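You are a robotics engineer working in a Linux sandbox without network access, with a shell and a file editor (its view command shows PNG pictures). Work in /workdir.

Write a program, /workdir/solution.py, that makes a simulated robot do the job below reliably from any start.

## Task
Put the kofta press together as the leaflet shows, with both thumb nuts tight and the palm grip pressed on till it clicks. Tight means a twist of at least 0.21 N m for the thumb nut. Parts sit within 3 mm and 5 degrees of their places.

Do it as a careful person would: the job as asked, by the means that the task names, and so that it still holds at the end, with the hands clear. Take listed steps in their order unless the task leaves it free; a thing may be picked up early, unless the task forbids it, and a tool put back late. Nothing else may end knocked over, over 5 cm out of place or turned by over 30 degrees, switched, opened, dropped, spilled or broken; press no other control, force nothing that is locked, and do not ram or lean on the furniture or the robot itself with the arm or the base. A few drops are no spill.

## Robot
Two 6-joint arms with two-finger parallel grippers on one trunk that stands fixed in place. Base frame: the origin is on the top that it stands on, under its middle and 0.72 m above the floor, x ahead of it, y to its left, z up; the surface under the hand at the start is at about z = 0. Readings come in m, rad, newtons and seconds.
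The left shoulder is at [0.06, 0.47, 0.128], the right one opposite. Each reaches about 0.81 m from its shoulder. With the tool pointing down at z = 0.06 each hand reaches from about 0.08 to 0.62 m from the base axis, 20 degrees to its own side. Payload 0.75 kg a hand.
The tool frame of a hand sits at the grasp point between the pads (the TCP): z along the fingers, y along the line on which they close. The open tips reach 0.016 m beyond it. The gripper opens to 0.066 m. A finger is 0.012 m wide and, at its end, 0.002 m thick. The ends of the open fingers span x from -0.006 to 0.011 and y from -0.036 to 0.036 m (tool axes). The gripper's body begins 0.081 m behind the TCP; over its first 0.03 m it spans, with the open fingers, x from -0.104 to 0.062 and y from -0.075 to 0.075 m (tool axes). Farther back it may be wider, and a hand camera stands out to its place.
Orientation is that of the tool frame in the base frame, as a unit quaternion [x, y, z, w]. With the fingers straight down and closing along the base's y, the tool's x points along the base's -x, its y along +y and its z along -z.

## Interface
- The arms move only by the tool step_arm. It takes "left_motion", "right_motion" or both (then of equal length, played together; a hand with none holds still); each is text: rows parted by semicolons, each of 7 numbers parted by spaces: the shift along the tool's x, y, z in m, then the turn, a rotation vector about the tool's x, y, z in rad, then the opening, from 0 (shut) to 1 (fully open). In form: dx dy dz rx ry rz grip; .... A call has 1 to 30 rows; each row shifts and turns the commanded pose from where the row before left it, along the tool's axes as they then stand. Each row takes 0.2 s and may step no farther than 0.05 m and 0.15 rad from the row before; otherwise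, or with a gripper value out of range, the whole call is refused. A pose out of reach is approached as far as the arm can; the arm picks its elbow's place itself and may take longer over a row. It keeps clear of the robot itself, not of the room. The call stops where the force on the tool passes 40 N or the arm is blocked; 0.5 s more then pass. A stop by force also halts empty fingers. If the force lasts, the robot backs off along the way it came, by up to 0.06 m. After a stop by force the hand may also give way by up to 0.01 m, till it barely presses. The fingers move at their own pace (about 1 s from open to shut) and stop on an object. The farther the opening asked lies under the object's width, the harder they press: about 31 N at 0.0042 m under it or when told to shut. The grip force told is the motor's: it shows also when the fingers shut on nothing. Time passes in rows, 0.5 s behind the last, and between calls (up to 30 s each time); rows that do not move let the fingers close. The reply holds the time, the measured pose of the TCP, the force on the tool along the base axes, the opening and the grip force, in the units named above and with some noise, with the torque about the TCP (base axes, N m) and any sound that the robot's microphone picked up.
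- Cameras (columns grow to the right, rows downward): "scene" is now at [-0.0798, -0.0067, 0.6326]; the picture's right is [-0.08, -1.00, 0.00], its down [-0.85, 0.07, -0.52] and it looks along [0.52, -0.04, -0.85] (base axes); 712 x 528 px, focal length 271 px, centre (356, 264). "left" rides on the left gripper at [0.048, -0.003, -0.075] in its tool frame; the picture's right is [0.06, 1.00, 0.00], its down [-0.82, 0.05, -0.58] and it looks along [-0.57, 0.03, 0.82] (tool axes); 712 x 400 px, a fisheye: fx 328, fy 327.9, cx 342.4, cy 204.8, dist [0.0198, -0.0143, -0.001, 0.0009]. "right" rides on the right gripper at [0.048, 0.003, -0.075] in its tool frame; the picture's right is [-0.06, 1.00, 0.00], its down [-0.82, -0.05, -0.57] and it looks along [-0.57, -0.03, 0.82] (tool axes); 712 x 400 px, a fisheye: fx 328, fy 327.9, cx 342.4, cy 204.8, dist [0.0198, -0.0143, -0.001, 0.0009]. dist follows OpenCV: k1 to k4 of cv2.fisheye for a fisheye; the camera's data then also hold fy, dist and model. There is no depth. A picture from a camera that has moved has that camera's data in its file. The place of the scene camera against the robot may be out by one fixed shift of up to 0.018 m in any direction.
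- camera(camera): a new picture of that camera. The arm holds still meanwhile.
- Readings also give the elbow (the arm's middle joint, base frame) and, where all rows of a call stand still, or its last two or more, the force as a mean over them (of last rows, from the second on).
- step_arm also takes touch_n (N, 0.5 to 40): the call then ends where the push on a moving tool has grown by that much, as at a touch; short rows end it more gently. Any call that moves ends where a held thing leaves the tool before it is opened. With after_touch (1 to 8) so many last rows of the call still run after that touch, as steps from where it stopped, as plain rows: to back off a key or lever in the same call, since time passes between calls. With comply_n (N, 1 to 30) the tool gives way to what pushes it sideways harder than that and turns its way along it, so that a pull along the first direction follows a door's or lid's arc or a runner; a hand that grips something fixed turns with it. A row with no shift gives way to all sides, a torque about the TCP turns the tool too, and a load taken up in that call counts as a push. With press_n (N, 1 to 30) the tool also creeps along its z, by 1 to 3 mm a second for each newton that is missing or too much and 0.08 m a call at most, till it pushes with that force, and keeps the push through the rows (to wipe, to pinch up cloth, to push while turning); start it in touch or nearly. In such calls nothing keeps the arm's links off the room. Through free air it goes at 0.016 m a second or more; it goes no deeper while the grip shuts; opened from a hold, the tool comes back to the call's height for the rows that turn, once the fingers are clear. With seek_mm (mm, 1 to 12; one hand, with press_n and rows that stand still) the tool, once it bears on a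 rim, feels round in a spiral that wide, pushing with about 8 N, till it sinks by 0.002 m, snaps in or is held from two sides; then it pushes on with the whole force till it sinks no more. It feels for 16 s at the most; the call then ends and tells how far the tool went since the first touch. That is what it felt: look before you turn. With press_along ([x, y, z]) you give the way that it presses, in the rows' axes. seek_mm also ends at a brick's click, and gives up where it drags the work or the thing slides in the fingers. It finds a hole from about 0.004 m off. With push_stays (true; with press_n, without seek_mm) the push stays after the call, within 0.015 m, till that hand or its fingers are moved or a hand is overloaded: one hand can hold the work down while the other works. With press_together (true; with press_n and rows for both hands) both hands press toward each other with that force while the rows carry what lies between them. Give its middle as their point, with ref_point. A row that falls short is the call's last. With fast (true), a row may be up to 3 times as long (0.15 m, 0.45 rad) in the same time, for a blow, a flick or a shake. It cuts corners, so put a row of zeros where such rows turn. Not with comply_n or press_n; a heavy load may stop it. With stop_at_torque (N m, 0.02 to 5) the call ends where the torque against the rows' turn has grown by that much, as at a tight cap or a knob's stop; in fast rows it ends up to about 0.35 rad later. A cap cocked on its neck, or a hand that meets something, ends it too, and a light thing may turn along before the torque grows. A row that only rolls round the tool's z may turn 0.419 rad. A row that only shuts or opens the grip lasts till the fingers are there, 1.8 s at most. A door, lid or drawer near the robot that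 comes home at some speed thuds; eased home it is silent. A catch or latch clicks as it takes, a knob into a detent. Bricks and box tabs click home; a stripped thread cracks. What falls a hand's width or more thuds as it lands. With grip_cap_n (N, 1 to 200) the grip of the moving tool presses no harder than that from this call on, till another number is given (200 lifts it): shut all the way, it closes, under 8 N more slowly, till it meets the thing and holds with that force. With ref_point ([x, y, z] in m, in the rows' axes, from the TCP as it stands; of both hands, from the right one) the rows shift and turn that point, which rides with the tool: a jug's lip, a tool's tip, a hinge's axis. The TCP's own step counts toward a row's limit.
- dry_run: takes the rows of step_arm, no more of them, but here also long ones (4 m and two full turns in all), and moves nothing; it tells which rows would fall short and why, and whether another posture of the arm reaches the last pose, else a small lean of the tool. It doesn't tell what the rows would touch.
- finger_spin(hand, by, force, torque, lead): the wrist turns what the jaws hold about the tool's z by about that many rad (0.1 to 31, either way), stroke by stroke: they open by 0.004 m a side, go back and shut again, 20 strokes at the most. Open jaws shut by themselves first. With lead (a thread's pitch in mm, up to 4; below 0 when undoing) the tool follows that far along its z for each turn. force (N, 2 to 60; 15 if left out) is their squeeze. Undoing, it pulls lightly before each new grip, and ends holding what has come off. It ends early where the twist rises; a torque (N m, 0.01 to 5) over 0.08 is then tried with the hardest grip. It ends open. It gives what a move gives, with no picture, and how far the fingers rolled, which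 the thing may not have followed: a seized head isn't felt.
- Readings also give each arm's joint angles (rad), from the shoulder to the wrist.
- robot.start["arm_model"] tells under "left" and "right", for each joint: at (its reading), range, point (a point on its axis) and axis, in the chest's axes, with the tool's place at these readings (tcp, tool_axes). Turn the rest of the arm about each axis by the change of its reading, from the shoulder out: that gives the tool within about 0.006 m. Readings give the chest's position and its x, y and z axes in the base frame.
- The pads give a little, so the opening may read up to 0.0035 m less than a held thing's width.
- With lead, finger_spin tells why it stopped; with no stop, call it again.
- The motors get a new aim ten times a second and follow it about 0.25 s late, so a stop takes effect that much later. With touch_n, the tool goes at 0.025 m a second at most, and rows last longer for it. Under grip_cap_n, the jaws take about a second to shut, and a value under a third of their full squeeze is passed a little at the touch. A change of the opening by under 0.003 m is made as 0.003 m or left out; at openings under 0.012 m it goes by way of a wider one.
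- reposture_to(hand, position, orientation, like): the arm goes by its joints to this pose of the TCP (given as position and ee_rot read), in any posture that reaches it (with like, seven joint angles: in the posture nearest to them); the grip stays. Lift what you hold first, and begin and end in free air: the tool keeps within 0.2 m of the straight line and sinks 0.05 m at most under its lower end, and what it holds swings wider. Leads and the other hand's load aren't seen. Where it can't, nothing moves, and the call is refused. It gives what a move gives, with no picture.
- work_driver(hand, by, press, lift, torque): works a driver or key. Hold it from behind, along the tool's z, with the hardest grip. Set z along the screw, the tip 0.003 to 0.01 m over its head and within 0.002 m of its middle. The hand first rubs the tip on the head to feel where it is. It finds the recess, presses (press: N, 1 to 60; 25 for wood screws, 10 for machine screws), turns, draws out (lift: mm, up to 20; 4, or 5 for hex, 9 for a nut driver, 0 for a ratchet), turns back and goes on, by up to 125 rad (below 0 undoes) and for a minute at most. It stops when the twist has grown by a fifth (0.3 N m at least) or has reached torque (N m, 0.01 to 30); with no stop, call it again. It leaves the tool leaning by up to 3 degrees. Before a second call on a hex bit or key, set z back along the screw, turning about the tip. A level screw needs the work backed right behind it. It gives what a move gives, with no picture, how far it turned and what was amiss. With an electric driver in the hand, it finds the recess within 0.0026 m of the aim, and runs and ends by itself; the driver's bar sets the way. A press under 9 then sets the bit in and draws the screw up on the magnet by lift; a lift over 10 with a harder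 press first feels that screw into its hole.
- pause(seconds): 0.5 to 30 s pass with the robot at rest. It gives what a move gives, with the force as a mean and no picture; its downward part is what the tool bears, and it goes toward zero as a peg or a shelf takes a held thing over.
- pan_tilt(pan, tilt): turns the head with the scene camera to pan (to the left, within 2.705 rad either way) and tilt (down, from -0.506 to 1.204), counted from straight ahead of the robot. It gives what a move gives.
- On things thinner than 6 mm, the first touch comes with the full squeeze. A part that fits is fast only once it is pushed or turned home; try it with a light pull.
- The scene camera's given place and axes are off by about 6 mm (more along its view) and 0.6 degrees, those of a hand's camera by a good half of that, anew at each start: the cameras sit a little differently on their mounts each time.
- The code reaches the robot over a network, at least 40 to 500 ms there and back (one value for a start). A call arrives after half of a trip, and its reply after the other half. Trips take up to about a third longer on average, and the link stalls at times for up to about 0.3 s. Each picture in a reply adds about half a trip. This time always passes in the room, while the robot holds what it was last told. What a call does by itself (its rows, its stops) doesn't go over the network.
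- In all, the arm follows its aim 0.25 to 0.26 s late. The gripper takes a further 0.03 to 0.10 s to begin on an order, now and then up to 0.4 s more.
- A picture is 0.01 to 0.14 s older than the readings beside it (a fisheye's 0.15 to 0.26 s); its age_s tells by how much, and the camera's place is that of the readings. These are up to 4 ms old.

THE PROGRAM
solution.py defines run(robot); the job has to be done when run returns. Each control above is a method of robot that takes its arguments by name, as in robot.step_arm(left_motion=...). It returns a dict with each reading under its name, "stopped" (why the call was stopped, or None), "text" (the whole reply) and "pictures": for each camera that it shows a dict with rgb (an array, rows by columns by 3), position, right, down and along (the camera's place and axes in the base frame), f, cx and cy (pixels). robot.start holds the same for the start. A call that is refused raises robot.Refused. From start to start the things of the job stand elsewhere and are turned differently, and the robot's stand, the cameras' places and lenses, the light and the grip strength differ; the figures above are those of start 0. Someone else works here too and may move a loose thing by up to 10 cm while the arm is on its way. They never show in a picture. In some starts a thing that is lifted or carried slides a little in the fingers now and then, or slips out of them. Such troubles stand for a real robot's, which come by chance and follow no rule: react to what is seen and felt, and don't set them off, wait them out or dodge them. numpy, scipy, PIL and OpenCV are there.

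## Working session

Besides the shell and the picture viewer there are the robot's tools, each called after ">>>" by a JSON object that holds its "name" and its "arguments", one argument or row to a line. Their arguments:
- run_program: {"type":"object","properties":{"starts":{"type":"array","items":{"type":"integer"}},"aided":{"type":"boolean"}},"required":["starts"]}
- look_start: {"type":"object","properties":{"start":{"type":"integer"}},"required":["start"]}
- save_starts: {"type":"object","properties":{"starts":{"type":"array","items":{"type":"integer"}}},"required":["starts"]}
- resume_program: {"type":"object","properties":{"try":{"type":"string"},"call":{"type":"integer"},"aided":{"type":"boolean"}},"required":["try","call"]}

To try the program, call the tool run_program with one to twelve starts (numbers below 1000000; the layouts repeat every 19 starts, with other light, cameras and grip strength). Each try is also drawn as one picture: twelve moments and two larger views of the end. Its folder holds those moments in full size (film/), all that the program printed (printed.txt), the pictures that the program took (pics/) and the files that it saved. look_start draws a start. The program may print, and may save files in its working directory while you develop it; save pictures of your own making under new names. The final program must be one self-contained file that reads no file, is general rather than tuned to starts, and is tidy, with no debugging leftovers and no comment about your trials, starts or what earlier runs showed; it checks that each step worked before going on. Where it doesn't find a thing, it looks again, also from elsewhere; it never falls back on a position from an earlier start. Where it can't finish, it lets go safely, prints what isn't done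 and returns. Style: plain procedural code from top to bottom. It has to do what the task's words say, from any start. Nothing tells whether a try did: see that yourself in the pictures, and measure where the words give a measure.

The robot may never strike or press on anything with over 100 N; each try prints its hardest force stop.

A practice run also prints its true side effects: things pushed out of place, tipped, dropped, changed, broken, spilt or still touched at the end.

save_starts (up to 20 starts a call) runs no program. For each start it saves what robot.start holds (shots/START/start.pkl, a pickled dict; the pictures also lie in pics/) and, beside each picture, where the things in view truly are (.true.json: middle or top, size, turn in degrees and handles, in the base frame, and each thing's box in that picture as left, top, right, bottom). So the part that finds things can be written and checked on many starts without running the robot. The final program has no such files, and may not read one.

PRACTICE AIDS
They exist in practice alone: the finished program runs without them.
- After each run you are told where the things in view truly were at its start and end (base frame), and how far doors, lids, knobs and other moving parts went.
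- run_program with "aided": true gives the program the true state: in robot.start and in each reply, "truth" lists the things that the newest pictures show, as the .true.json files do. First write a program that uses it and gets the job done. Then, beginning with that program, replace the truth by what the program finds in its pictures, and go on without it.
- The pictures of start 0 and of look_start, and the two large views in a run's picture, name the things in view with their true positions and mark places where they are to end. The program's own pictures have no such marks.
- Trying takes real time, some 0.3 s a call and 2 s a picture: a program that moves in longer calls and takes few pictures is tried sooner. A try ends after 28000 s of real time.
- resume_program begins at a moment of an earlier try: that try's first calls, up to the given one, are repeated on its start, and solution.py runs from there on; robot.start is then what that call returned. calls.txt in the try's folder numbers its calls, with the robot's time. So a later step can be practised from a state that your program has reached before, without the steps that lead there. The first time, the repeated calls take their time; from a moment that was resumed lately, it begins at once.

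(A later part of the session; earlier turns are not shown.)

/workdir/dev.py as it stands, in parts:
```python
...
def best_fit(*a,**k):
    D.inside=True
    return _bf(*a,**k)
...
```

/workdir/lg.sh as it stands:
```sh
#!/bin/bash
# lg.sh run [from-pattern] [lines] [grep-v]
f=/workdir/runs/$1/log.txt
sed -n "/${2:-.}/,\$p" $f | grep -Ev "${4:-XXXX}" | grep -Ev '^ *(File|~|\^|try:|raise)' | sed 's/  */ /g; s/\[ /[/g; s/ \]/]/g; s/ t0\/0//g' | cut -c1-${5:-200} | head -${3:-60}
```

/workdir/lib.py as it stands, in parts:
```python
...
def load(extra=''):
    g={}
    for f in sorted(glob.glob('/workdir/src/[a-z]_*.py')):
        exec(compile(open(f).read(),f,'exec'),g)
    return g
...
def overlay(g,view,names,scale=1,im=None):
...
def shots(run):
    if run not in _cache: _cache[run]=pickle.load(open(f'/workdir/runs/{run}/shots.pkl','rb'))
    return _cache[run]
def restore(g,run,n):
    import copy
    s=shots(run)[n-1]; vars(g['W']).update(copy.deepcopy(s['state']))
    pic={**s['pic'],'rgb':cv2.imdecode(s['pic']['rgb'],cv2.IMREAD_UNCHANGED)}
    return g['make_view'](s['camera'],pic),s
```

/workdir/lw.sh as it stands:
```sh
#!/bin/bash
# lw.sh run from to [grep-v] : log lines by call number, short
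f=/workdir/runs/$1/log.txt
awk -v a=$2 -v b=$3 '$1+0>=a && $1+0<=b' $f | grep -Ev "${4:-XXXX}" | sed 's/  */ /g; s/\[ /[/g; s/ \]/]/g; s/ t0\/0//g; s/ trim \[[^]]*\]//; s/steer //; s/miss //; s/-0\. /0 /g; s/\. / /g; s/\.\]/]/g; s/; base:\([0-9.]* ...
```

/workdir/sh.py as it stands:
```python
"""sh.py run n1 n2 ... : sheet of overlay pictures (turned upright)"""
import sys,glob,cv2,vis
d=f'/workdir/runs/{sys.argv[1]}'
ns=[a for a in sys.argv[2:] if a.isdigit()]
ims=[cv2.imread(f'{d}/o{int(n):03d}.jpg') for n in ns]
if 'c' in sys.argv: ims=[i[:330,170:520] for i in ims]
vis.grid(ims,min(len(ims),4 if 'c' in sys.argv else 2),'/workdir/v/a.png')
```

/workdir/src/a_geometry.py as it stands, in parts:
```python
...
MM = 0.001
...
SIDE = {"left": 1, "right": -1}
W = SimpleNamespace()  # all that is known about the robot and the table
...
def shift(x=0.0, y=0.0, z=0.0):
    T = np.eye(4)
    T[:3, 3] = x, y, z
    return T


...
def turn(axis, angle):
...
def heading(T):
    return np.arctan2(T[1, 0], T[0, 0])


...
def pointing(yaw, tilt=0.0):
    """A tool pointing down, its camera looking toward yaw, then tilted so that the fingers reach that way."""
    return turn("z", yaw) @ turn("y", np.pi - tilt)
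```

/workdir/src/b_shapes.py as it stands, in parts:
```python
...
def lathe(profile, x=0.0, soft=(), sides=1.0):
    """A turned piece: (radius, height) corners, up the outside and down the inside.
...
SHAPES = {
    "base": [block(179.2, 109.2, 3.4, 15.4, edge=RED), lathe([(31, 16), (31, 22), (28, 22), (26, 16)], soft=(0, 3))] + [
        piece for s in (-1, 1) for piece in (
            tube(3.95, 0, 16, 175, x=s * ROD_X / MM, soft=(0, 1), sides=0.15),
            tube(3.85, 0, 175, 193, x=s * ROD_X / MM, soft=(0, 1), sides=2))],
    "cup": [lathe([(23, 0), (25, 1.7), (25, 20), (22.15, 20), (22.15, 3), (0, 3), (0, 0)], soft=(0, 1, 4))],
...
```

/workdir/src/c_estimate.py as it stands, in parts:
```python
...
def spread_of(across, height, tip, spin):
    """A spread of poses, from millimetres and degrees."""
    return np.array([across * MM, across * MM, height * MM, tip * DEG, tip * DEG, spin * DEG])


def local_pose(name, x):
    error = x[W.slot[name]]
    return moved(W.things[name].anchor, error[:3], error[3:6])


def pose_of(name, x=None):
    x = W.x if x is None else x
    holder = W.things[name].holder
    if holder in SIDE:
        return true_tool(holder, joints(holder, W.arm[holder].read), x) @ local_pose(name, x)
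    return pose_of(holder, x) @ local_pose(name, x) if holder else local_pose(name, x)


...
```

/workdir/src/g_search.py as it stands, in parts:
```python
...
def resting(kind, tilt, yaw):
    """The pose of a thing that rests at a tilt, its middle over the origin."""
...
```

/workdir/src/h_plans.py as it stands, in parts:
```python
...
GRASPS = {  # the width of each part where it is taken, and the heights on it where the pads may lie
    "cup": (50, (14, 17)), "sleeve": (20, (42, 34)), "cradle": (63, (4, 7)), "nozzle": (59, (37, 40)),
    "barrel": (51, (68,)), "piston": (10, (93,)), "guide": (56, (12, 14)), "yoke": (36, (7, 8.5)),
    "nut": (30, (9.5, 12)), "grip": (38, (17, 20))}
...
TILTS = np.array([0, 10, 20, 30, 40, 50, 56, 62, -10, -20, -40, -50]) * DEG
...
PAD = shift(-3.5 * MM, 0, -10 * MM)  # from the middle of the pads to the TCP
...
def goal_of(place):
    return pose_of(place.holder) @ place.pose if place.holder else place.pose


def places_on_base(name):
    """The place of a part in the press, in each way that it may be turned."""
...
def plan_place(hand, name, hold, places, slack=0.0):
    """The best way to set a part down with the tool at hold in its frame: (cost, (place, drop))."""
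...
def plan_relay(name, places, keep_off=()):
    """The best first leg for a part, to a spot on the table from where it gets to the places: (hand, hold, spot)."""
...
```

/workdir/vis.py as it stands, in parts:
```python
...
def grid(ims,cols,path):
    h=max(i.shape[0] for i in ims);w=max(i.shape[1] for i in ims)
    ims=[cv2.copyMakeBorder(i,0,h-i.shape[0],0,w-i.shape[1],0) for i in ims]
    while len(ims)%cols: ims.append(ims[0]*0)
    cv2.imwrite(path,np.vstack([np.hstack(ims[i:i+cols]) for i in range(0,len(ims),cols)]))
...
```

```bash
cd /workdir && for s in 3 7 14; do echo "== $s"; grep -v "steer\|travel" runs/021_start$s/log.txt | grep -B3 "TROUBLE" | grep -v "^--" | uniq | sed 's/  */ /g; s/ trim \[[^]]*\]//; s/ t0\/0//g' | cut -c1-150; done; echo; ./lg.sh 021_start6 "ASSEMBLE cup" 400 "steer|travel|pic|grip [0-9]|LET_GO|LOWER|LOCATE|SET_DOWN" 100 | head -30;  ./lg.sh 021_start13 "ASSEMBLE sleeve 2" 400 "steer|travel|grip [0-9]|LET_GO|LOWER|SET_DOWN" 130 | head -14
```

```text
== 3
 815 pic 152 right grip:0.91 e[-6 2 0];
 815 PICK grip right tilt 20 q=[ 0.2 0.7 1.2 0. 0.9 -0.1] cpu 145 real 3035
 817 pic 153 right grip:0.00 e[-60 -27 0];
 817 TROUBLE the grip is not where it was
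 817 TROUBLE the grip is not where it was
 817 TROUBLE the grip is not where it was
 836 pic 158 right grip:0.70 e[-6 1 0] t2/1 L[-0.4 0.1 0.5 -0.1 0.9 0.4];
 836 SET_DOWN right
 838 pic 159 right grip:0.77 e[-7 -1 -1] t1/1 L[-0.3 0.2 0.4 -0.1 0.8 0.4];
 838 TROUBLE the base is not where it was
 838 TROUBLE the base is not where it was
 838 TROUBLE the base is not where it was
== 7
 197 pic 51 left sleeve 2:0.95 e[-1 8 0] L[ 0.1 -0.1 -0.1 0. -0.1 -0.2]; base:0.94 e[4 5 0];
 197 SET_DOWN left
 200 pic 52 left sleeve 2:0.85 e[5 6 0] t0/1 L[ 0. 0. 1.4 0. -0.4 -0.2];
 200 TROUBLE the base is not where it was
 200 TROUBLE the base is not where it was
== 14
 447 pic 92 right guide:0.96 e[-5 -4 0] L[-0.2 -0. -0.1 0. 0. -0.1];
 447 SET_DOWN right
 450 pic 93 right guide:0.96 e[-6 -4 0] t1/1 L[-0.3 0. 0. -0.1 0.2 0.1];
 450 TROUBLE the base is not where it was
 450 TROUBLE the base is not where it was
 859 pic 162 right grip:0.80 e[-7 -3 -1] t1/0 L[-0.5 0. 1. 0. 0.3 -0.1];
 859 SET_DOWN right
 861 pic 163 right grip:0.82 e[-8 -6 0] L[-0.5 0.2 0.9 -0.1 0.2 0.2];
 861 TROUBLE the base is not where it was
 861 TROUBLE the base is not where it was
 861 TROUBLE the base is not where it was

 59 ASSEMBLE cup
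 59 TOW 0.062 13 left ['grip', 'sleeve']
 62 PICK grip left tilt 0 q=[1.1 0.6 1.4 -0. 1.2 0.3] cpu 32 real 266
 89 TOW 0.062 13 left ['sleeve']
 92 PICK sleeve left tilt 0 q=[1. 0.7 1.1 0. 1.3 -0.1] cpu 38 real 343
 117 TOW 0.062 13 left []
 117 DRAG left
 158 PICK cup right tilt 0 q=[1.1 0.4 1.7 0. 1. 0.1] cpu 60 real 506
 187 PICK cup right tilt 0 q=[1.1 0.4 1.7 0. 1. 0.] cpu 68 real 554
 214 PICK cup right tilt 0 q=[1.1 0.4 1.7 0. 1. 0.] cpu 75 real 599
 241 PICK cup right tilt 0 q=[1.1 0.4 1.7 0. 1. 0.] cpu 83 real 643
 272 PICK cup right tilt 0 q=[1.1 0.4 1.7 0. 1. 0.] cpu 90 real 695
 297 TROUBLE the cup isn't in its place
 297 RECOVER 
 300 REVIEW_TABLE 
 303 ASSEMBLE cup
 306 PICK cup left tilt 20 q=[1.2 0.7 1.2 0. 0.9 -0.1] cpu 111 real 789
 340 PICK cup left tilt 0 q=[0.1 0.6 1.3 0. 1.2 -0.2] cpu 118 real 863
 377 ASSEMBLE sleeve
 382 PICK sleeve left tilt 30 q=[1.2 0.3 1.8 0.5 0.6 -1.] cpu 133 real 954
 431 ASSEMBLE sleeve 2
 434 PICK sleeve 2 left tilt 30 q=[0.3 0.4 1.6 -0. 0.5 0.1] cpu 142 real 1057
 479 ASSEMBLE cradle
 481 PICK cradle left tilt 0 q=[0.4 0.3 1.9 -0. 1. -0.3] cpu 151 real 1134
 534 ASSEMBLE nozzle
 537 PICK nozzle left tilt 10 q=[0. 0.1 2.2 -0. 0.8 0.1] cpu 164 real 1236
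 573 ASSEMBLE barrel
 575 PICK barrel left tilt 10 q=[1. 0. 2.1 0. 0.9 -0.] cpu 169 real 1311
 610 ASSEMBLE piston
 615 PICK piston right tilt 50 q=[1.1 0.7 1.3 -0.9 1.4 -1.3] cpu 180 real 1401
 176 ASSEMBLE sleeve 2
 176 LOCATE sleeve 2
 179 pic 44 left base:0.71 e[-1 -9 0]; sleeve 2:0.00 e[1 -9 1] t90/90; sleeve 2:0.70 e[1 -9 1] t90/90;
 179 TROUBLE no hand can take the sleeve 2
 179 RECOVER 
 182 REVIEW_TABLE 
 185 pic 45 scene base:0.87 e[-2 -10 0];
 185 ASSEMBLE sleeve 2
 185 LOCATE sleeve 2
 188 pic 46 left base:0.73 e[-2 -10 0]; sleeve 2:0.00 e[1 -9 1] t90/90; sleeve 2:0.78 e[1 -8 1] t90/90;
 188 PICK sleeve 2 left tilt 62 q=[0.8 0.5 1.7 0.3 1.4 0.6] cpu 91 real 676
 190 pic 47 left sleeve 2:0.90 e[1 -9 1] t90/90;
 193 pic 48 left sleeve 2:0.79 e[1 -9 1] t90/90;
 199 pic 49 left sleeve 2:0.91 e[1 -9 0] t90/90 L[0.4 -0.3 0.3 0. -0. -0.2];
```

```bash
cd /workdir && python - <<'E'
import cv2,vis
ims=[cv2.imread(f'/workdir/runs/021_start{s}/o{n:03d}.jpg') for s,n in ((3,159),(7,52),(14,93),(14,163))]
vis.grid(ims,2,'/workdir/v/a.png')
E
./lw.sh 021_start6 170 190 "XXX" 150; ./lw.sh 021_start6 320 377 "z=|travel" 150
```

```text
 170 travel right [260.9 -76.4 42.9] tilt 0 [0.2 0.5 0.5]
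 171 pic 46 right cup:0.93 e[-2 5 0] L[0.1 0 0.2 -0.1 0 -0]; base:0.70
 172 z=34.9 [-0.3 -0.6 0.3 -0.1 -0.1 0] F [1 0 2]
 173 z=30.9 [-0.2 -0.7 -0.1 -0.1 -0.1 0] F [0 0 1]
 174 pic 47 right cup:0.94 e[-3 6 0] L[0.1 0 0.2 -0.1 0 -0]; base:0.71
 175 z=28.8 [-0.3 -0.5 -1.4 0.1 -0.1 -0.1] F [0 0 1]
 175 LOWER right
 176 z=26.2 [-0.7 -0.2 0.6 -0.1 0.2 -0.1] F [0 1 2]
 177 z=21.9 [-0.8 0.1 -1.6 -0.3 0.1 -0.1] F [0 1 7]
 178 z=20.7 [-1.2 0.1 -2.9 -0.4 0.3 -0.3] F [-1 -2 8]
 179 z=19.6 [-1.6 -0.2 -4 -0.7 0.4 -0.2] F [0 -3 7]
 179 LET_GO right
 181 pic 48 right cup:0.94 e[-2 6 1] L[0.2 0 0.2 -0.2 0.2 -0]; base:0.74
 182 grip 66 -> 66.0 0.0N
 183 z=52.2 [-1.1 1.2 2.9 0.2 0 0] F [0 0 -3]
 184 pic 49 right base:0.77 e[-5 8 0]; cup:0.96 e[-2 6 1];
 185 z=54.4 [-1.3 0.3 2.7 0.1 -0.1 0] F [1 1 -3]
 185 LOCATE cup
 186 travel right [231.8 -128.9 131.4] tilt 0 [-0.6 -0.9 1]
 187 pic 50 right base:0.79 e[-5 9 0]; cup:0.97 e[-2 6 1];
 187 PICK cup right tilt 0 q=[1.1 0.4 1.7 0 1 0] cpu 68 real 554
 188 travel right [262.5 -77.2 59.7] tilt 0 [-0.4 1 0.2]
 189 pic 51 right base:0.82 e[-5 9 0]; cup:0.97 e[-3 6 1];
 190 z=49.7 [0.3 -1 -1.2 0.1 0.1 0.1] F [0 -1 1]
 320 pic 86 left cup:0.89 e[-3 6 0] t1/1 L[-0.9 0.1 0.6 -0.1 -0.1 0.1]; base:0.92
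 320 SET_DOWN left
 323 pic 87 left cup:0.75 e[-14 13 2] t3/3 L[-0.4 0 1.2 0 -2.6 0];
 326 pic 88 left cup:0.91 e[-14 12 1] t1/1 L[-0.2 0 0.3 0 -0.6 -0];
 329 LOWER left
 332 LET_GO left
 334 pic 89 left cup:0.90 e[-14 12 1] L[-0.2 0 0.3 0 -0.1 -0.1];
 335 grip 66 -> 66.0 0.0N
 337 pic 90 left cup:0.95 e[-15 12 1];
 338 LOCATE cup
 340 pic 91 left cup:0.97 e[-15 12 1];
 340 PICK cup left tilt 0 q=[0.1 0.6 1.3 0 1.2 -0.2] cpu 118 real 863
 342 pic 92 left cup:0.96 e[-15 12 1];
 345 pic 93 left cup:0.94 e[-15 13 1];
 349 grip 0 -> 48.8 32.7N
 351 pic 94 left cup:0.78 e[-15 13 1] t1/1 L[0 0 0.1 0.1 0.3 -0];
 351 SET_DOWN left
 354 pic 95 left cup:0.85 e[-6 8 1] L[0 0 0.1 0 0.1 -0]; base:0.72
 361 pic 96 left cup:0.93 e[-6 8 1] L[0.1 0 0 0 0.3 -0]; base:0.78
 363 pic 97 left cup:0.93 e[-6 9 0] L[0.1 0 0 0 0.3 -0]; base:0.77
 363 LOWER left
 368 LET_GO left
 370 pic 98 left cup:0.94 e[-6 8 1] L[-0.1 0 0.2 0 -0.1 0]; base:0.76
 371 grip 66 -> 65.8 0.0N
 373 pic 99 left base:0.77 e[-6 8 0]; cup:0.97 e[-6 8 1] t1/0 L[-0.2 -0.1 1 -0.3 0.5 -0];
 377 ASSEMBLE sleeve
 377 LOCATE sleeve
```

View /workdir/v/a.png

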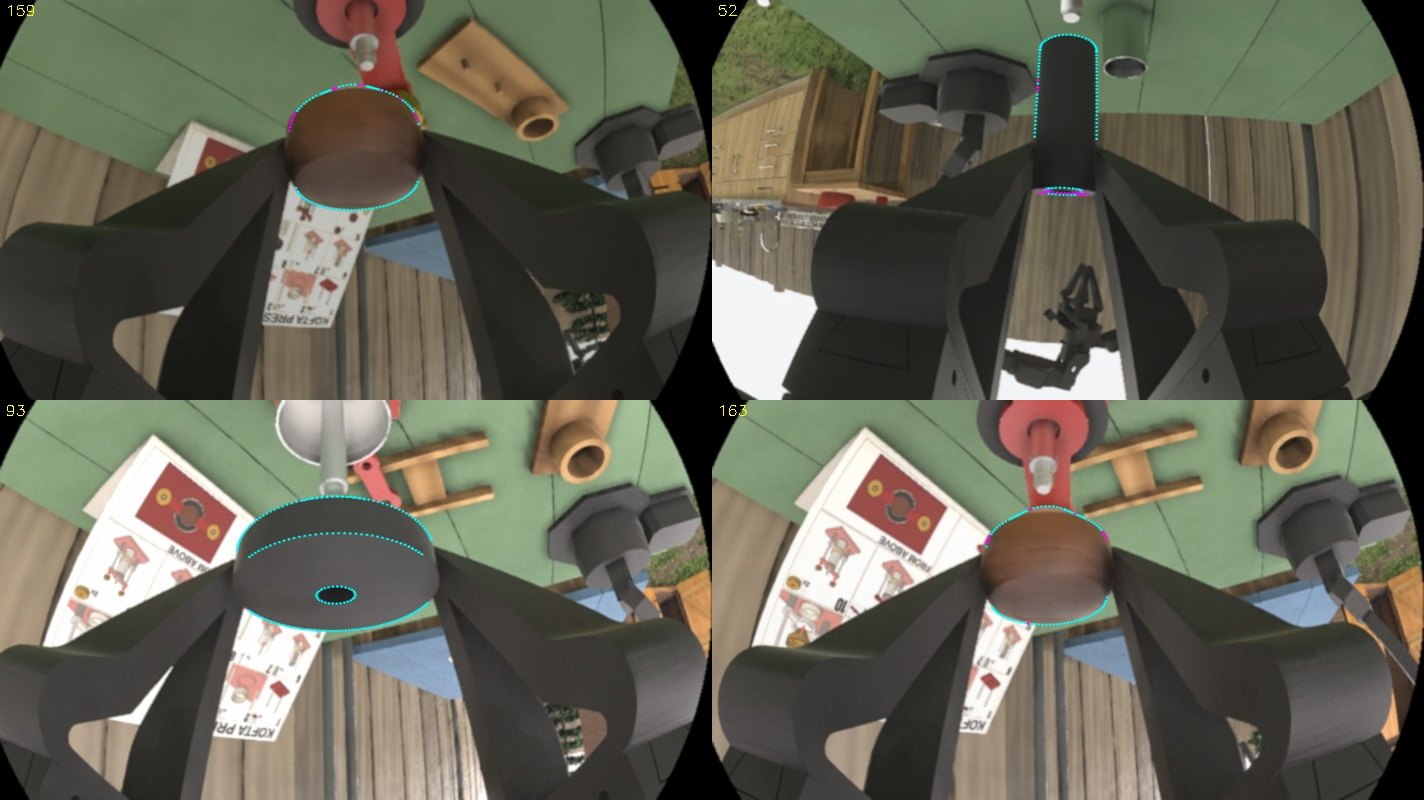

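```bash
cd /workdir && cat src/k_drag.py; cat > t14.py <<'E'
import sys,numpy as np,time
from lib import *
g=load(); W=g['W']; globals().update({k:v for k,v in g.items() if k[0]!='_'})
v,s=restore(g,'021_start6',50)
print(pose_of('base')[:3,3],np.degrees(heading(pose_of('base'))))
pl=places_on_base('cup')
for hand in SIDE:
  for tilt in TILTS:
    for h in GRASPS['cup'][1]:
        hold=shift(z=h*MM)@pointing(0,tilt)@PAD
        c,w=plan_place(hand,'cup',hold,pl)
        if w: print(hand,round(np.degrees(tilt)),h,round(c,2),round(np.degrees(heading(w[0].pose))))
_pc=g['plan_carry']
def pc(n,p,h=SIDE):
    r=_pc(n,p,h); print('  carry',np.round(pose_of(n)[:2,3],2),'->',np.round(goal_of(p[0])[:2,3],2),list(h),r and round(r[0],2)); return r
g['plan_carry']=pc
t=time.time(); r=plan_relay('cup',pl); print(r[0],r[2][0].pose[:2,3],time.time()-t)
E
OMP_NUM_THREADS=1 python t14.py
```

```text
# ---------------------------------------------------------------- bringing the base within reach

UPRIGHT_REACH = 0.51  # how far from a shoulder a tool can stand upright over a rod
TRAIL = 0.18  # pulled by a rod, the base follows like a trailer of this length
PLATE_BALLS = np.array([(x, y, 10, 15) for x in range(-75, 76, 25) for y in range(-40, 41, 20)]) * MM


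def farthest_rod(T):
    """How far the worst of the rods and the middle of a base at T is from its nearer shoulder."""
    points = apply(T, np.outer((-ROD_X, 0, ROD_X), (1, 0, 0)))
    return np.min([distance_from(hand, points) for hand in SIDE], 0).max()


def trailed(T, rod, way):
    """The poses that a base at T goes through when its rod at x = rod is moved by way."""
    poses, count = [T], int(np.linalg.norm(way) / 0.02) + 1
    for _ in range(count):
        ahead = apply(poses[-1], [rod, 0, 0]) + way / count
        line = (ahead - apply(poses[-1], [rod - np.sign(rod) * TRAIL, 0, 0])) * np.sign(rod)
        poses.append(shift(*ahead) @ turn("z", np.arctan2(line[1], line[0])) @ shift(-rod))
    return poses


def plan_tow_grasp(rod, poses, things):
    """The hand, and its hold on the base, that can lead a rod along the poses of the base: (hand, hold) or None."""
    options, balls = [], hand_balls(40 * MM)
    way = [apply(T, [rod, 0, 0]) - apply(poses[0], [rod, 0, 0]) for T in poses]
    for hand, yaw, tilt in itertools.product(SIDE, np.array([0, 20, -20, 40, -40]) * DEG, np.array([55, 65, 45]) * DEG):
        pads = apply(poses[0], [rod, 0, 48 * MM])
        tool = shift(*pads) @ pointing(outward(hand, pads) + yaw, tilt) @ shift(PAD[0, 3])
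        tools = [tool @ shift(z=-HOVER)] + [moved(tool, step) for step in way] + [moved(tool, way[-1]) @ shift(z=-HOVER)]
        qs = [reachable(hand, T) for T in tools]
        if all(q is not None for q in qs):
            options.append((max(map(strain, qs)) + 0.5 * abs(yaw) + abs(tilt - 55 * DEG), hand, tool, qs))
    for _, hand, tool, qs in sorted(options, key=lambda option: option[0]):
        if room(hand, qs, balls, things).min() > 12 * MM and all(
                room(hand, [q], balls, [(T, "base")])[0] > 6 * MM for q, T in zip(qs, poses[:1] + poses + poses[-1:])):
            return hand, inverse(poses[0]) @ tool
    return None


def plan_tow():
    """The easiest pull that brings the base within reach: (rod, poses, hand, hold, the parts in the way)."""
    T, steps = pose_of("base"), np.arange(-0.3, 0.31, 0.02)
    names = [name for name in W.things if "base" not in unknowns_of(name)]
    pulls = [(rod, trailed(T, rod, np.array([x, y, 0]))) for rod in (-ROD_X, ROD_X) for x in steps for y in steps
             if 0.01 < np.hypot(x, y) < 0.3]
    pulls = [(rod, poses) for rod, poses in pulls if farthest_rod(poses[-1]) < UPRIGHT_REACH - 0.012]
    options = []
    for rod, poses in pulls:
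        swept = np.array([carried(PLATE_BALLS, pose) for pose in poses])
        cost, in_the_way = 0.1 * len(poses) + 20 * max(0, farthest_rod(poses[-1]) - UPRIGHT_REACH + 0.035), []
        for name in names:
            free = gaps(swept, [(pose_of(name), W.things[name].kind)]).min(1)
            if (free < np.minimum(free[0] - 1 * MM, 10 * MM + 1.5 * MM * np.arange(len(poses)))).any():
                in_the_way.append(name)
            cost += 1 if name in in_the_way else 15 * max(0, 0.04 - free[-1])
        if fixed_gaps(swept).min() > 0.06 and all(W.things[name].kind in GRASPS for name in in_the_way):
            options.append((cost, rod, poses, in_the_way))
    for _, rod, poses, in_the_way in sorted(options, key=lambda option: option[0]):
        grasp = plan_tow_grasp(rod, poses, obstacles(["base"] + in_the_way))
        if grasp:
            return rod, poses, *grasp, in_the_way
    raise Trouble("the base is out of reach and can't be pulled nearer")


def drag(hand, hold, rod, poses):
    """Pulls the base by a rod along the poses. The aim has to lead, for the arm gives way."""
    arm = W.arm[hand]
    way = apply(poses[-1], [rod, 0, 0]) - apply(poses[0], [rod, 0, 0])
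    close_in(hand, "base", hold, 8 * MM, 40 * MM)
    start, lead = tool_pose(hand), np.zeros(6)
    try:
        for _ in range(len(poses) * 3 + 12):
            done = (tool_pose(hand) - start)[:3, 3] @ unit(way)
            if done > np.linalg.norm(way) - 3 * MM:
                break
            goal = moved(start, unit(way) * min(done + 15 * MM, np.linalg.norm(way)))
            steer(hand, moved(goal, lead[:3], lead[3:]), learn=0)
            miss = miss_of(hand, goal)
            lead += 0.5 * (miss - np.r_[unit(way) * 3 * MM, 0, 0, 0])
            lead = lead.clip(*np.outer((-1, 1), (0.07, 0.07, 0.015, 0.15, 0.15, 0.15)))
    finally:
        gone = (tool_pose(hand) - start)[:3, 3] * [1, 1, 0]
        put("base", trailed(pose_of("base"), rod, gone)[-1], spread_of(8, 0.2, 0.05, 5))
        relax(hand)
        set_grip(hand, 40 * MM)
    steer(hand, tool_pose(hand) @ shift(z=-HOVER), learn=0)
    locate_base()


def bring_base():
    """Sees to it that both rods can be reached from straight above, first clearing the base's way of parts."""
    for _ in range(10):
        if farthest_rod(pose_of("base")) < UPRIGHT_REACH + (0.025 if is_seated("cup") else 0):
            return
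        rod, poses, hand, hold, in_the_way = plan_tow()
        if in_the_way:
            keep_off = [(T, "base") for T in poses + [poses[-1] @ shift(*(hold @ shift(z=-0.12))[:2, 3])]]
            name = in_the_way[0]
            locate(name)
            ahead = [on_table(poses[-1] @ shift(z=0.15) @ turn("z", yaw)) for yaw in YAWS]
            hand, hold, spot = plan_relay(name, ahead, keep_off)
            pick(hand, name, hold)
            set_down(hand, spot)
        else:
            drag(hand, hold, rod, poses)
    raise Trouble("the base doesn't come within reach")


[ 0.35852306  0.08452452 -0.00041081] 43.64618087393336
left 0 14 0.65 -135
left 0 17 0.65 -135
  carry [ 0.26 -0.08] -> [ 0.26 -0.08] ['right'] 0.22
  carry [ 0.26 -0.08] -> [0.36 0.08] ['left'] 1.57
right [ 0.26 -0.08] 1.1012752056121826
```

```bash
cd /workdir && for a in "4 600 640" "7 539 575"; do set -- $a; ./lw.sh 021_start$1 $2 $3 "travel|stops so" 140 | awk '/z=/{n++; if(n%3==1)print; next}{print}' | head -19; done; ./lg.sh 021_start4 "PICK" 2000 "stops so far: 1, the hardest at 46 N'\]" 140 | grep -B6 -A12 -m1 "left the tool" | sed 's/ trim \[[^]]*\]//' | grep -v "TROUBLE"
```

```text
 600 pic 123 left yoke:0.78 e[1 -5 1] L[0.3 0 -0.2 -0.2 -0.1 -0.5]; base:0.98
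 600 LOWER left
 601 z=221.6 [1 -0.9 5.9 -0.2 -0.2 -0.1] F [2 -5 1]
 604 z=208.8 [1.3 -1.5 0.7 -0.1 -0.1 -0.2] F [0 2 0]
 607 z=198.9 [0 -0.9 -2.7 0.1 0.3 -0.4] F [0 -1 0]
 610 z=187.1 [0.3 -1 -1 0 0.7 0.6] F [1 1 4]
 613 z=177.0 [0.3 -0.7 -7.4 0.7 1.3 0.7] F [-2 6 6]
 616 z=170.9 [0.4 0.2 -13.2 0.8 2 0.9] F [-1 5 10]
 619 z=163.0 [-0.1 1.4 -17.4 1.5 1.4 0.4] F [-2 4 12]
 622 z=157.0 [-0.5 2.6 -23.4 2.4 1.5 0.2] F [0 2 15]
 625 z=151.0 [-0.8 3.8 -29.4 3.4 1.9 0] F [-2 4 14]
 628 z=145.0 [-1.3 5.1 -35.3 3.9 1.9 -0.2] F [-1 3 20]
 631 z=139.0 [-1.7 6.3 -41.4 4.7 1.8 -0.4] F [-2 2 19]
 634 z=132.9 [-2.2 7.5 -47.4 5.3 2 -0.8] F [-1 2 23]
 637 z=126.9 [-2.7 8.8 -53.4 6.2 2.1 -1] F [-1 0 25]
 637 LET_GO left
 639 pic 124 left yoke:0.79 e[1 -5 0] t2/3 L[-0.7 0.2 0.1 -0.4 -1.4 -1.9]; base:0.86
 640 grip 52 -> 51.7 0.0N
 539 pic 119 left yoke:0.84 e[4 5 -1] L[0.7 0.1 0.3 -0.1 0 -0.3]; base:0.91
 539 LOWER left
 540 z=222.1 [-0.6 -0.6 -0.6 0.3 -0.1 -0.1] F [0 -2 1]
 543 z=212.7 [-1.5 -0.4 -4.9 0.6 0.2 -0.2] F [0 0 1]
 546 z=202.2 [-0.7 -1 -4.2 0.6 0.2 -0.3] F [0 -1 2]
 549 z=190.3 [0.8 -0.2 -3.9 0.7 0.2 -0.2] F [0 0 1]
 552 z=178.1 [0.1 0 -3.9 0.6 -0.1 -0.3] F [-2 1 3]
 555 z=168.9 [0.3 0.8 -10.7 0.9 0.7 -0.2] F [-3 1 9]
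 558 z=163.1 [0.6 1.6 -16.3 1.5 1.3 0.1] F [-4 8 12]
 561 z=157.4 [0.6 2.3 -22 2.3 1.7 0.3] F [-3 9 13]
 564 z=151.7 [0.7 3.1 -27.8 2.7 1.9 0.6] F [-3 9 16]
 567 z=146.1 [0.6 3.9 -33.3 3.2 2.4 0.9] F [-4 8 20]
 570 z=140.5 [0.6 4.7 -38.9 3.6 2.6 1.1] F [-4 13 22]
 573 z=134.9 [0.3 5.6 -44.5 3.9 2.9 1.3] F [-7 12 29]
 574 LET_GO left
 109 steer z=65.1 miss [14.1 -8.5 19.7 1.8 -0.2 -2.8] F [5 11 -16]
 110 steer z=65.1 miss [16.4 -9.6 18.4 1.5 -0.6 -2.8] F [4 9 -16]
 111 steer z=65.1 miss [17. -11.3 17.5 1.3 -0.5 -3.] F [5 12 -15]
 112 steer z=65.1 miss [17.1 -9.6 16.3 1.2 -1. -2.5] F [5 8 -15]
 113 steer z=65.1 miss [16.2 -10.1 15.4 1.1 -1.3 -2.2] F [4 9 -14]
 114 steer z=65.1 miss [13.8 -9.5 14.5 1.1 -1.1 -2.] F [4 10 -15]
 115 >> step_arm ['stopped in row 4 (right hand): the held thing left the tool; the commanded pose is now the measured one']
 117 grip 40 -> 40.0 0.1N
 117 RECOVER 
 120 steer z=104.7 miss [-1. -0.8 2.8 -0.1 0.1 -0.1] F [0 0 -4]
 120 REVIEW_TABLE 
 122 travel right [270. -560. 340.] tilt 10 miss [4.5 2.4 2.7]
 123 pic 33 scene base:0.81 e[2 -5 0];
 123 ASSEMBLE cup
 123 TOW 0.062 5 left []
 123 DRAG left
 125 travel left [342.5 14.9 70.9] tilt 55 miss [2.7 3.7 2.4]
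```

```bash
cd /workdir && ./lw.sh 021_start4 60 150 "stops so" 120 | awk '/z=/{n++; if(n%3==1)print; next}{print}' | head -50; grep -h "TOW" runs/021_start*/log.txt | tr '\n' ';'
```

```text
 60 travel left [270 560 340] tilt 10 [-1.6 -0.7 6]
 62 travel right [343.1 -191.8 128.5] tilt 0 [1 -3.4 -1.5]
 63 pic 23 right base:0.88 e[4 -5 0]; piston:0.82 e[0 -5 0];
 63 PICK piston right tilt 0 q=[0.8 0.4 1.5 0 1.3 -0] cpu 34 real 290
 64 travel right [388.6 -152.3 138.1] tilt 0 [0.8 2.4 3.1]
 65 pic 24 right base:0.93 e[4 -5 0]; piston:0.77 e[0 -5 0];
 66 z=128.1 [-0.7 -2.4 -0.5 -0.1 0.3 -0.1] F [0 0 2]
 68 pic 25 right base:0.96 e[4 -5 0]; piston:0.78 e[0 -5 0];
 70 z=107.1 [0.5 0.1 -2.4 -0.1 0 -0.2] F [0 1 2]
 72 grip 0 -> 8.6 26.1N
 74 pic 26 right piston:0.79 e[0 -5 0] t1/1 L[0.1 0.2 -0.4 -0.1 0 0]; base:0.96
 74 SET_DOWN right
 75 travel right [100 -137 123.2] tilt 0 [0.5 -1.6 0.2]
 76 pic 27 right piston:0.81 e[0 2 1] t1/1 L[0 0.1 -0.4 -0.1 0 0];
 77 z=115.2 [-0.1 -0.7 0.2 0.1 0.3 0] F [0 1 2]
 79 pic 28 right piston:0.82 e[0 1 1] L[0 0.1 -0.4 -0.1 0 0];
 80 LOWER right
 81 z=105.7 [-0.4 0.4 0.7 0 0.3 0.1] F [0 1 2]
 83 LET_GO right
 85 pic 29 right piston:0.84 e[0 1 2] t0/1 L[1.3 0.2 -0.5 -0.2 0.8 0];
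 86 grip 26 -> 25.7 0.1N
 87 z=134.6 [0.1 2.5 3.1 -0.1 -0.2 -0.2] F [-1 1 -3]
 88 pic 30 right piston:0.80 e[0 2 0];
 89 TOW -0.062 14 right []
 89 DRAG right
 91 travel right [454.4 -5.6 70.9] tilt 55 [-0.7 2.4 0.2]
 92 pic 31 right base:0.72 e[4 -5 0];
 94 z=61.1 [0.8 -0.2 -0.2 0.2 0 0.1] F [-5 -5 1]
 95 pic 32 right base:0.71 e[4 -5 0];
 98 z=50.8 [-1.1 1 0.9 0 0 0.2] F [-6 -5 2]
 99 grip 0 -> 7.0 25.5N
 102 z=51.4 [-3.6 -1.9 4 0.1 0.3 0.6] F [9 10 -4]
 105 z=56.8 [-2.6 2.9 11.7 0.7 0.2 0.2] F [10 8 -10]
 108 z=64.5 [9.7 -3 19.5 1.4 -0.2 -1.9] F [7 8 -15]
 111 z=65.1 [17 -11.3 17.5 1.3 -0.5 -3] F [5 12 -15]
 114 z=65.1 [13.8 -9.5 14.5 1.1 -1.1 -2] F [4 10 -15]
 115 >> step_arm ['stopped in row 4 (right hand): the held thing left the tool; the commanded pose is now the measured o
 117 grip 40 -> 40.0 0.1N
 117 TROUBLE the right arm was stopped: stopped in row 4 (right hand): the held thing left the tool; the commanded pose 
 117 TROUBLE the right arm was stopped: stopped in row 4 (right hand): the held thing left the tool; the commanded pose 
 117 RECOVER 
 120 REVIEW_TABLE 
 122 travel right [270 -560 340] tilt 10 [4.5 2.4 2.7]
 123 pic 33 scene base:0.81 e[2 -5 0];
 123 ASSEMBLE cup
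 123 TOW 0.062 5 left []
 123 DRAG left
 125 travel left [342.5 14.9 70.9] tilt 55 [2.7 3.7 2.4]
 126 pic 34 left base:0.80 e[3 -4 0];
 128 z=61.1 [0.5 0 0.8 -0.5 -0.1 0.3] F [-3 3 2]
  61  TOW -0.062 4 right [];  57  TOW 0.062 4 left [];  59  TOW -0.062 7 left [];  58  TOW -0.062 14 right ['piston'];  89  TOW -0.062 14 right []; 123  TOW 0.062 5 left [];  59  TOW -0.062 7 right [];  59  TOW 0.062 13 left ['grip', 'sleeve'];  89  TOW 0.062 13 left ['sleeve']; 117  TOW 0.062 13 left [];  61  TOW -0.062 13 right [];
```

```bash
cd /workdir && for s in 12 13; do grep -E "pic .*sleeve" runs/021_start$s/log.txt | awk '{print $3}' | tr '\n' ' '; echo; done; python - <<'E'
import pickle
for s in (12,13):
    S=pickle.load(open(f'/workdir/runs/021_start{s}/shots.pkl','rb'))
    for n in (30,40,48,50,54,56,60):
        print(s,n,[(t['centre'],t['tilt']) for t in (S[n-1]['truth'] or []) if 'sleeve' in t['name']])
E
python sh.py 021_start13 38 39 43 49 50 54 c
```

```text
1 2 5 17 18 31 32 33 34 35 36 37 38 39 40 41 42 43 44 45 46 47 48 
1 20 21 22 24 25 35 36 37 38 39 40 41 42 43 44 46 47 48 49 50 51 52 53 54 55 56 57 58 59 60 61 62 
12 30 [([0.254, 0.395, 0.025], 0), ([0.417, 0.279, 0.009], 90)]
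12 40 [([0.285, 0.182, 0.041], 0), ([0.417, 0.279, 0.009], 90)]
12 48 [([0.285, 0.182, 0.041], 0), ([0.31, 0.061, 0.041], 0)]
12 50 [([0.285, 0.182, 0.041], 0), ([0.31, 0.061, 0.041], 0)]
12 54 [([0.285, 0.182, 0.041], 0), ([0.31, 0.061, 0.041], 0)]
12 56 [([0.285, 0.182, 0.041], 0), ([0.31, 0.061, 0.041], 0)]
12 60 [([0.285, 0.182, 0.041], 0), ([0.31, 0.061, 0.041], 0)]
13 30 [([0.263, 0.17, 0.009], 90), ([0.321, 0.335, 0.009], 90)]
13 40 [([0.263, 0.17, 0.009], 90), ([0.305, -0.091, 0.224], 1)]
13 48 [([0.263, 0.17, 0.009], 90), ([0.305, -0.089, 0.041], 0)]
13 50 [([0.142, -0.11, 0.042], 179), ([0.305, -0.089, 0.041], 0)]
13 54 []
13 56 []
13 60 [([0.389, -0.184, 0.225], 180), ([0.305, -0.089, 0.041], 0)]
```

View /workdir/v/a.png

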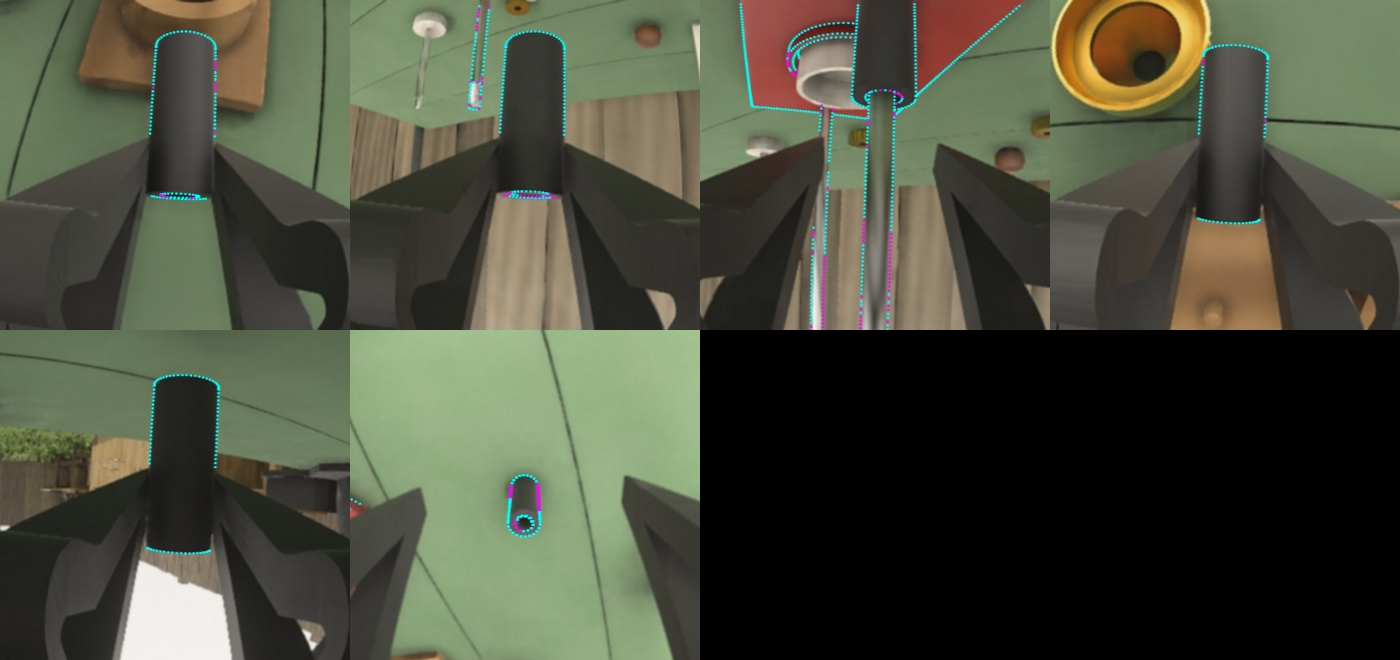

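```bash
cd /workdir && python - <<'E'
import pickle,cv2,numpy as np,vis
def im(s,n):
    S=pickle.load(open(f'/workdir/runs/021_start{s}/shots.pkl','rb'))
    return cv2.imdecode(S[n-1]['pic']['rgb'],cv2.IMREAD_UNCHANGED)[:,:,::-1]
ims=[]
for s,n in ((13,56),(13,57),(13,62),(12,33),(12,34),(12,40)):
    a=im(s,n)[80:260,250:430].astype(np.float32)
    ims.append(cv2.resize(((a/255)**0.55*255).astype(np.uint8),None,fx=2.5,fy=2.5,interpolation=cv2.INTER_CUBIC))
vis.grid(ims,3,'/workdir/v/a.png')
E
```

```text
(no output)
```

View /workdir/v/a.png

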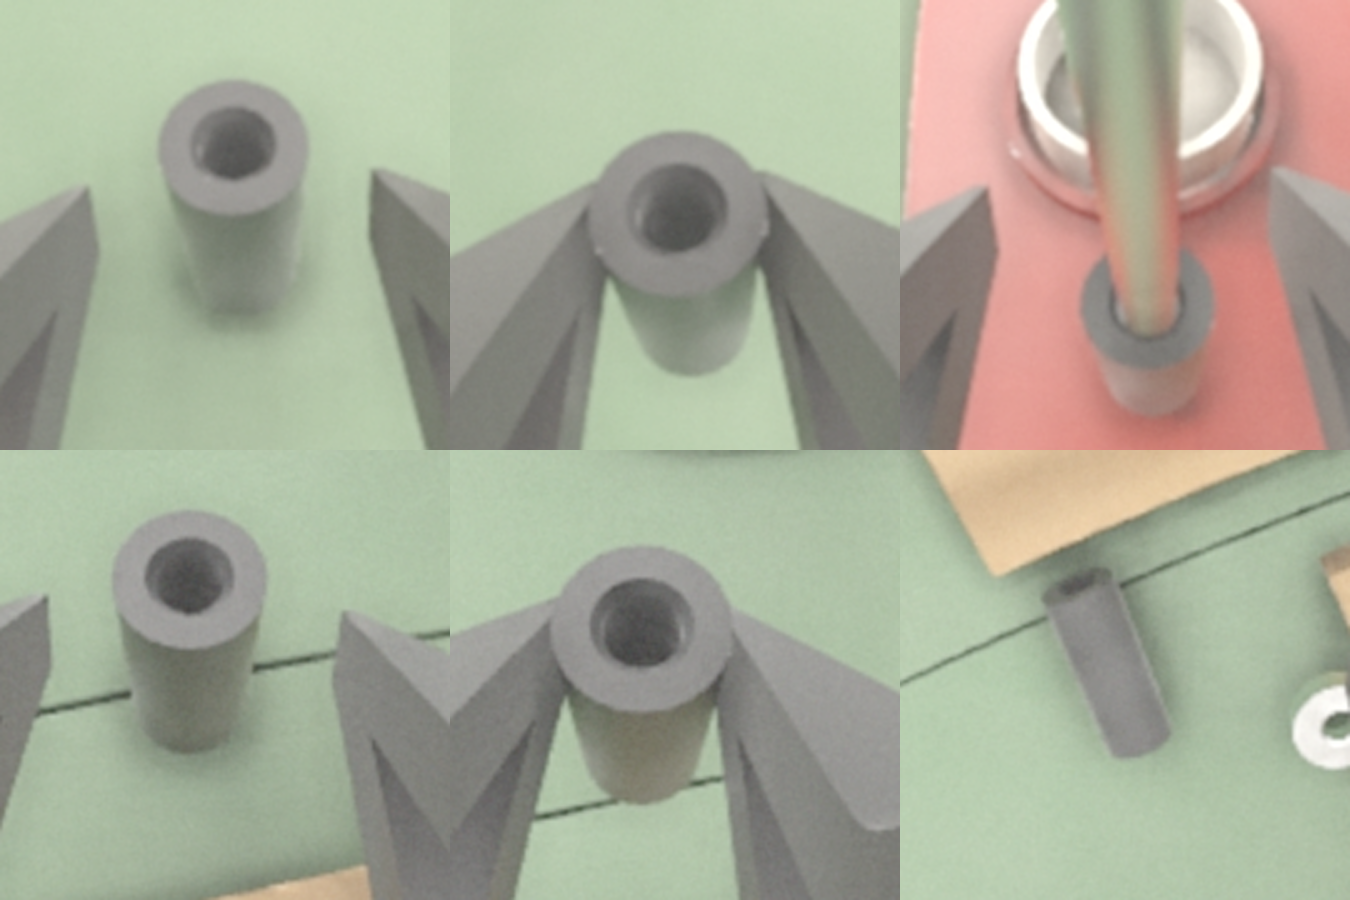

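```bash
cd /workdir && cat > t15.py <<'E'
import sys,numpy as np,vis
from lib import *
g=load(); W=g['W']; globals().update({k:v for k,v in g.items() if k[0]!='_'})
def trial(run,n,name,inv):
    v,s=restore(g,run,n); T=pose_of(name); hand=W.things[name].holder
    if hand:
        A=local_pose(name,W.x); A=A@shift(z=.014)@turn('y',np.pi) if inv else A
        r=best_fit(v,name,[(0,(A,spread_of(1.5,1.5,2,2),hand,.007))],0.2)
    else:
        A=shift(*T[:2,3])@resting('nut',180*inv,0)
        r=best_fit(v,name,[(0,(A,spread_of(3,.3,.1,3)))],0.2)
    return round(r,2),v
for r,c in ((7,4),(7.5,4),(8,4),(8.5,4),(9,4),(8,4.6),(8,5.2)):
    SHAPES['nut']=[lathe([(r,0),(r,4),(15.15,4),(15.15,14),(4,14),(4,1),(c,0)],soft=(1,5))]
    print(r,c,[(trial('021_start6',n,'nut',0)[0],trial('021_start6',n,'nut',1)[0]) for n in (178,179,180,181)],'| upright:',[(trial('021_start6',n,'nut',0)[0],trial('021_start6',n,'nut',1)[0]) for n in (172,173,174,175)])
SHAPES['nut']=[lathe([(8,0),(8,4),(15.15,4),(15.15,14),(4,14),(4,1),(5,0)],soft=(1,5))]
ims=[]
for n in (180,181):
    r,v=trial('021_start6',n,'nut',1); ims.append(overlay(g,v,['nut'],4)[320:800,1100:1640])
vis.grid(ims,2,'/workdir/v/a.png')
E
OMP_NUM_THREADS=1 python t15.py
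```

```text
7 4 [(np.float64(0.83), np.float64(0.67)), (np.float64(0.87), np.float64(0.66)), (np.float64(0.83), np.float64(0.65)), (np.float64(0.78), np.float64(0.57))] | upright: [(np.float64(0.86), np.float64(0.62)), (np.float64(0.94), np.float64(0.67)), (np.float64(0.94), np.float64(0.61)), (np.float64(0.97), np.float64(0.62))]
7.5 4 [(np.float64(0.83), np.float64(0.72)), (np.float64(0.87), np.float64(0.68)), (np.float64(0.83), np.float64(0.71)), (np.float64(0.78), np.float64(0.64))] | upright: [(np.float64(0.86), np.float64(0.6)), (np.float64(0.94), np.float64(0.67)), (np.float64(0.94), np.float64(0.61)), (np.float64(0.97), np.float64(0.64))]
8 4 [(np.float64(0.83), np.float64(0.7)), (np.float64(0.87), np.float64(0.69)), (np.float64(0.83), np.float64(0.75)), (np.float64(0.78), np.float64(0.74))] | upright: [(np.float64(0.86), np.float64(0.59)), (np.float64(0.94), np.float64(0.67)), (np.float64(0.94), np.float64(0.6)), (np.float64(0.97), np.float64(0.62))]
8.5 4 [(np.float64(0.83), np.float64(0.68)), (np.float64(0.87), np.float64(0.69)), (np.float64(0.83), np.float64(0.71)), (np.float64(0.78), np.float64(0.68))] | upright: [(np.float64(0.86), np.float64(0.58)), (np.float64(0.94), np.float64(0.66)), (np.float64(0.94), np.float64(0.66)), (np.float64(0.97), np.float64(0.6))]
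9 4 [(np.float64(0.83), np.float64(0.63)), (np.float64(0.87), np.float64(0.68)), (np.float64(0.83), np.float64(0.68)), (np.float64(0.78), np.float64(0.59))] | upright: [(np.float64(0.86), np.float64(0.57)), (np.float64(0.94), np.float64(0.67)), (np.float64(0.94), np.float64(0.68)), (np.float64(0.97), np.float64(0.55))]
8 4.6 [(np.float64(0.84), np.float64(0.74)), (np.float64(0.87), np.float64(0.74)), (np.float64(0.83), np.float64(0.78)), (np.float64(0.78), np.float64(0.76))] | upright: [(np.float64(0.82), np.float64(0.58)), (np.float64(0.94), np.float64(0.65)), (np.float64(0.94), np.float64(0.59)), (np.float64(0.97), np.float64(0.6))]
8 5.2 [(np.float64(0.84), np.float64(0.74)), (np.float64(0.87), np.float64(0.77)), (np.float64(0.83), np.float64(0.82)), (np.float64(0.78), np.float64(0.84))] | upright: [(np.float64(0.83), np.float64(0.59)), (np.float64(0.94), np.float64(0.64)), (np.float64(0.94), np.float64(0.56)), (np.float64(0.97), np.float64(0.58))]
```

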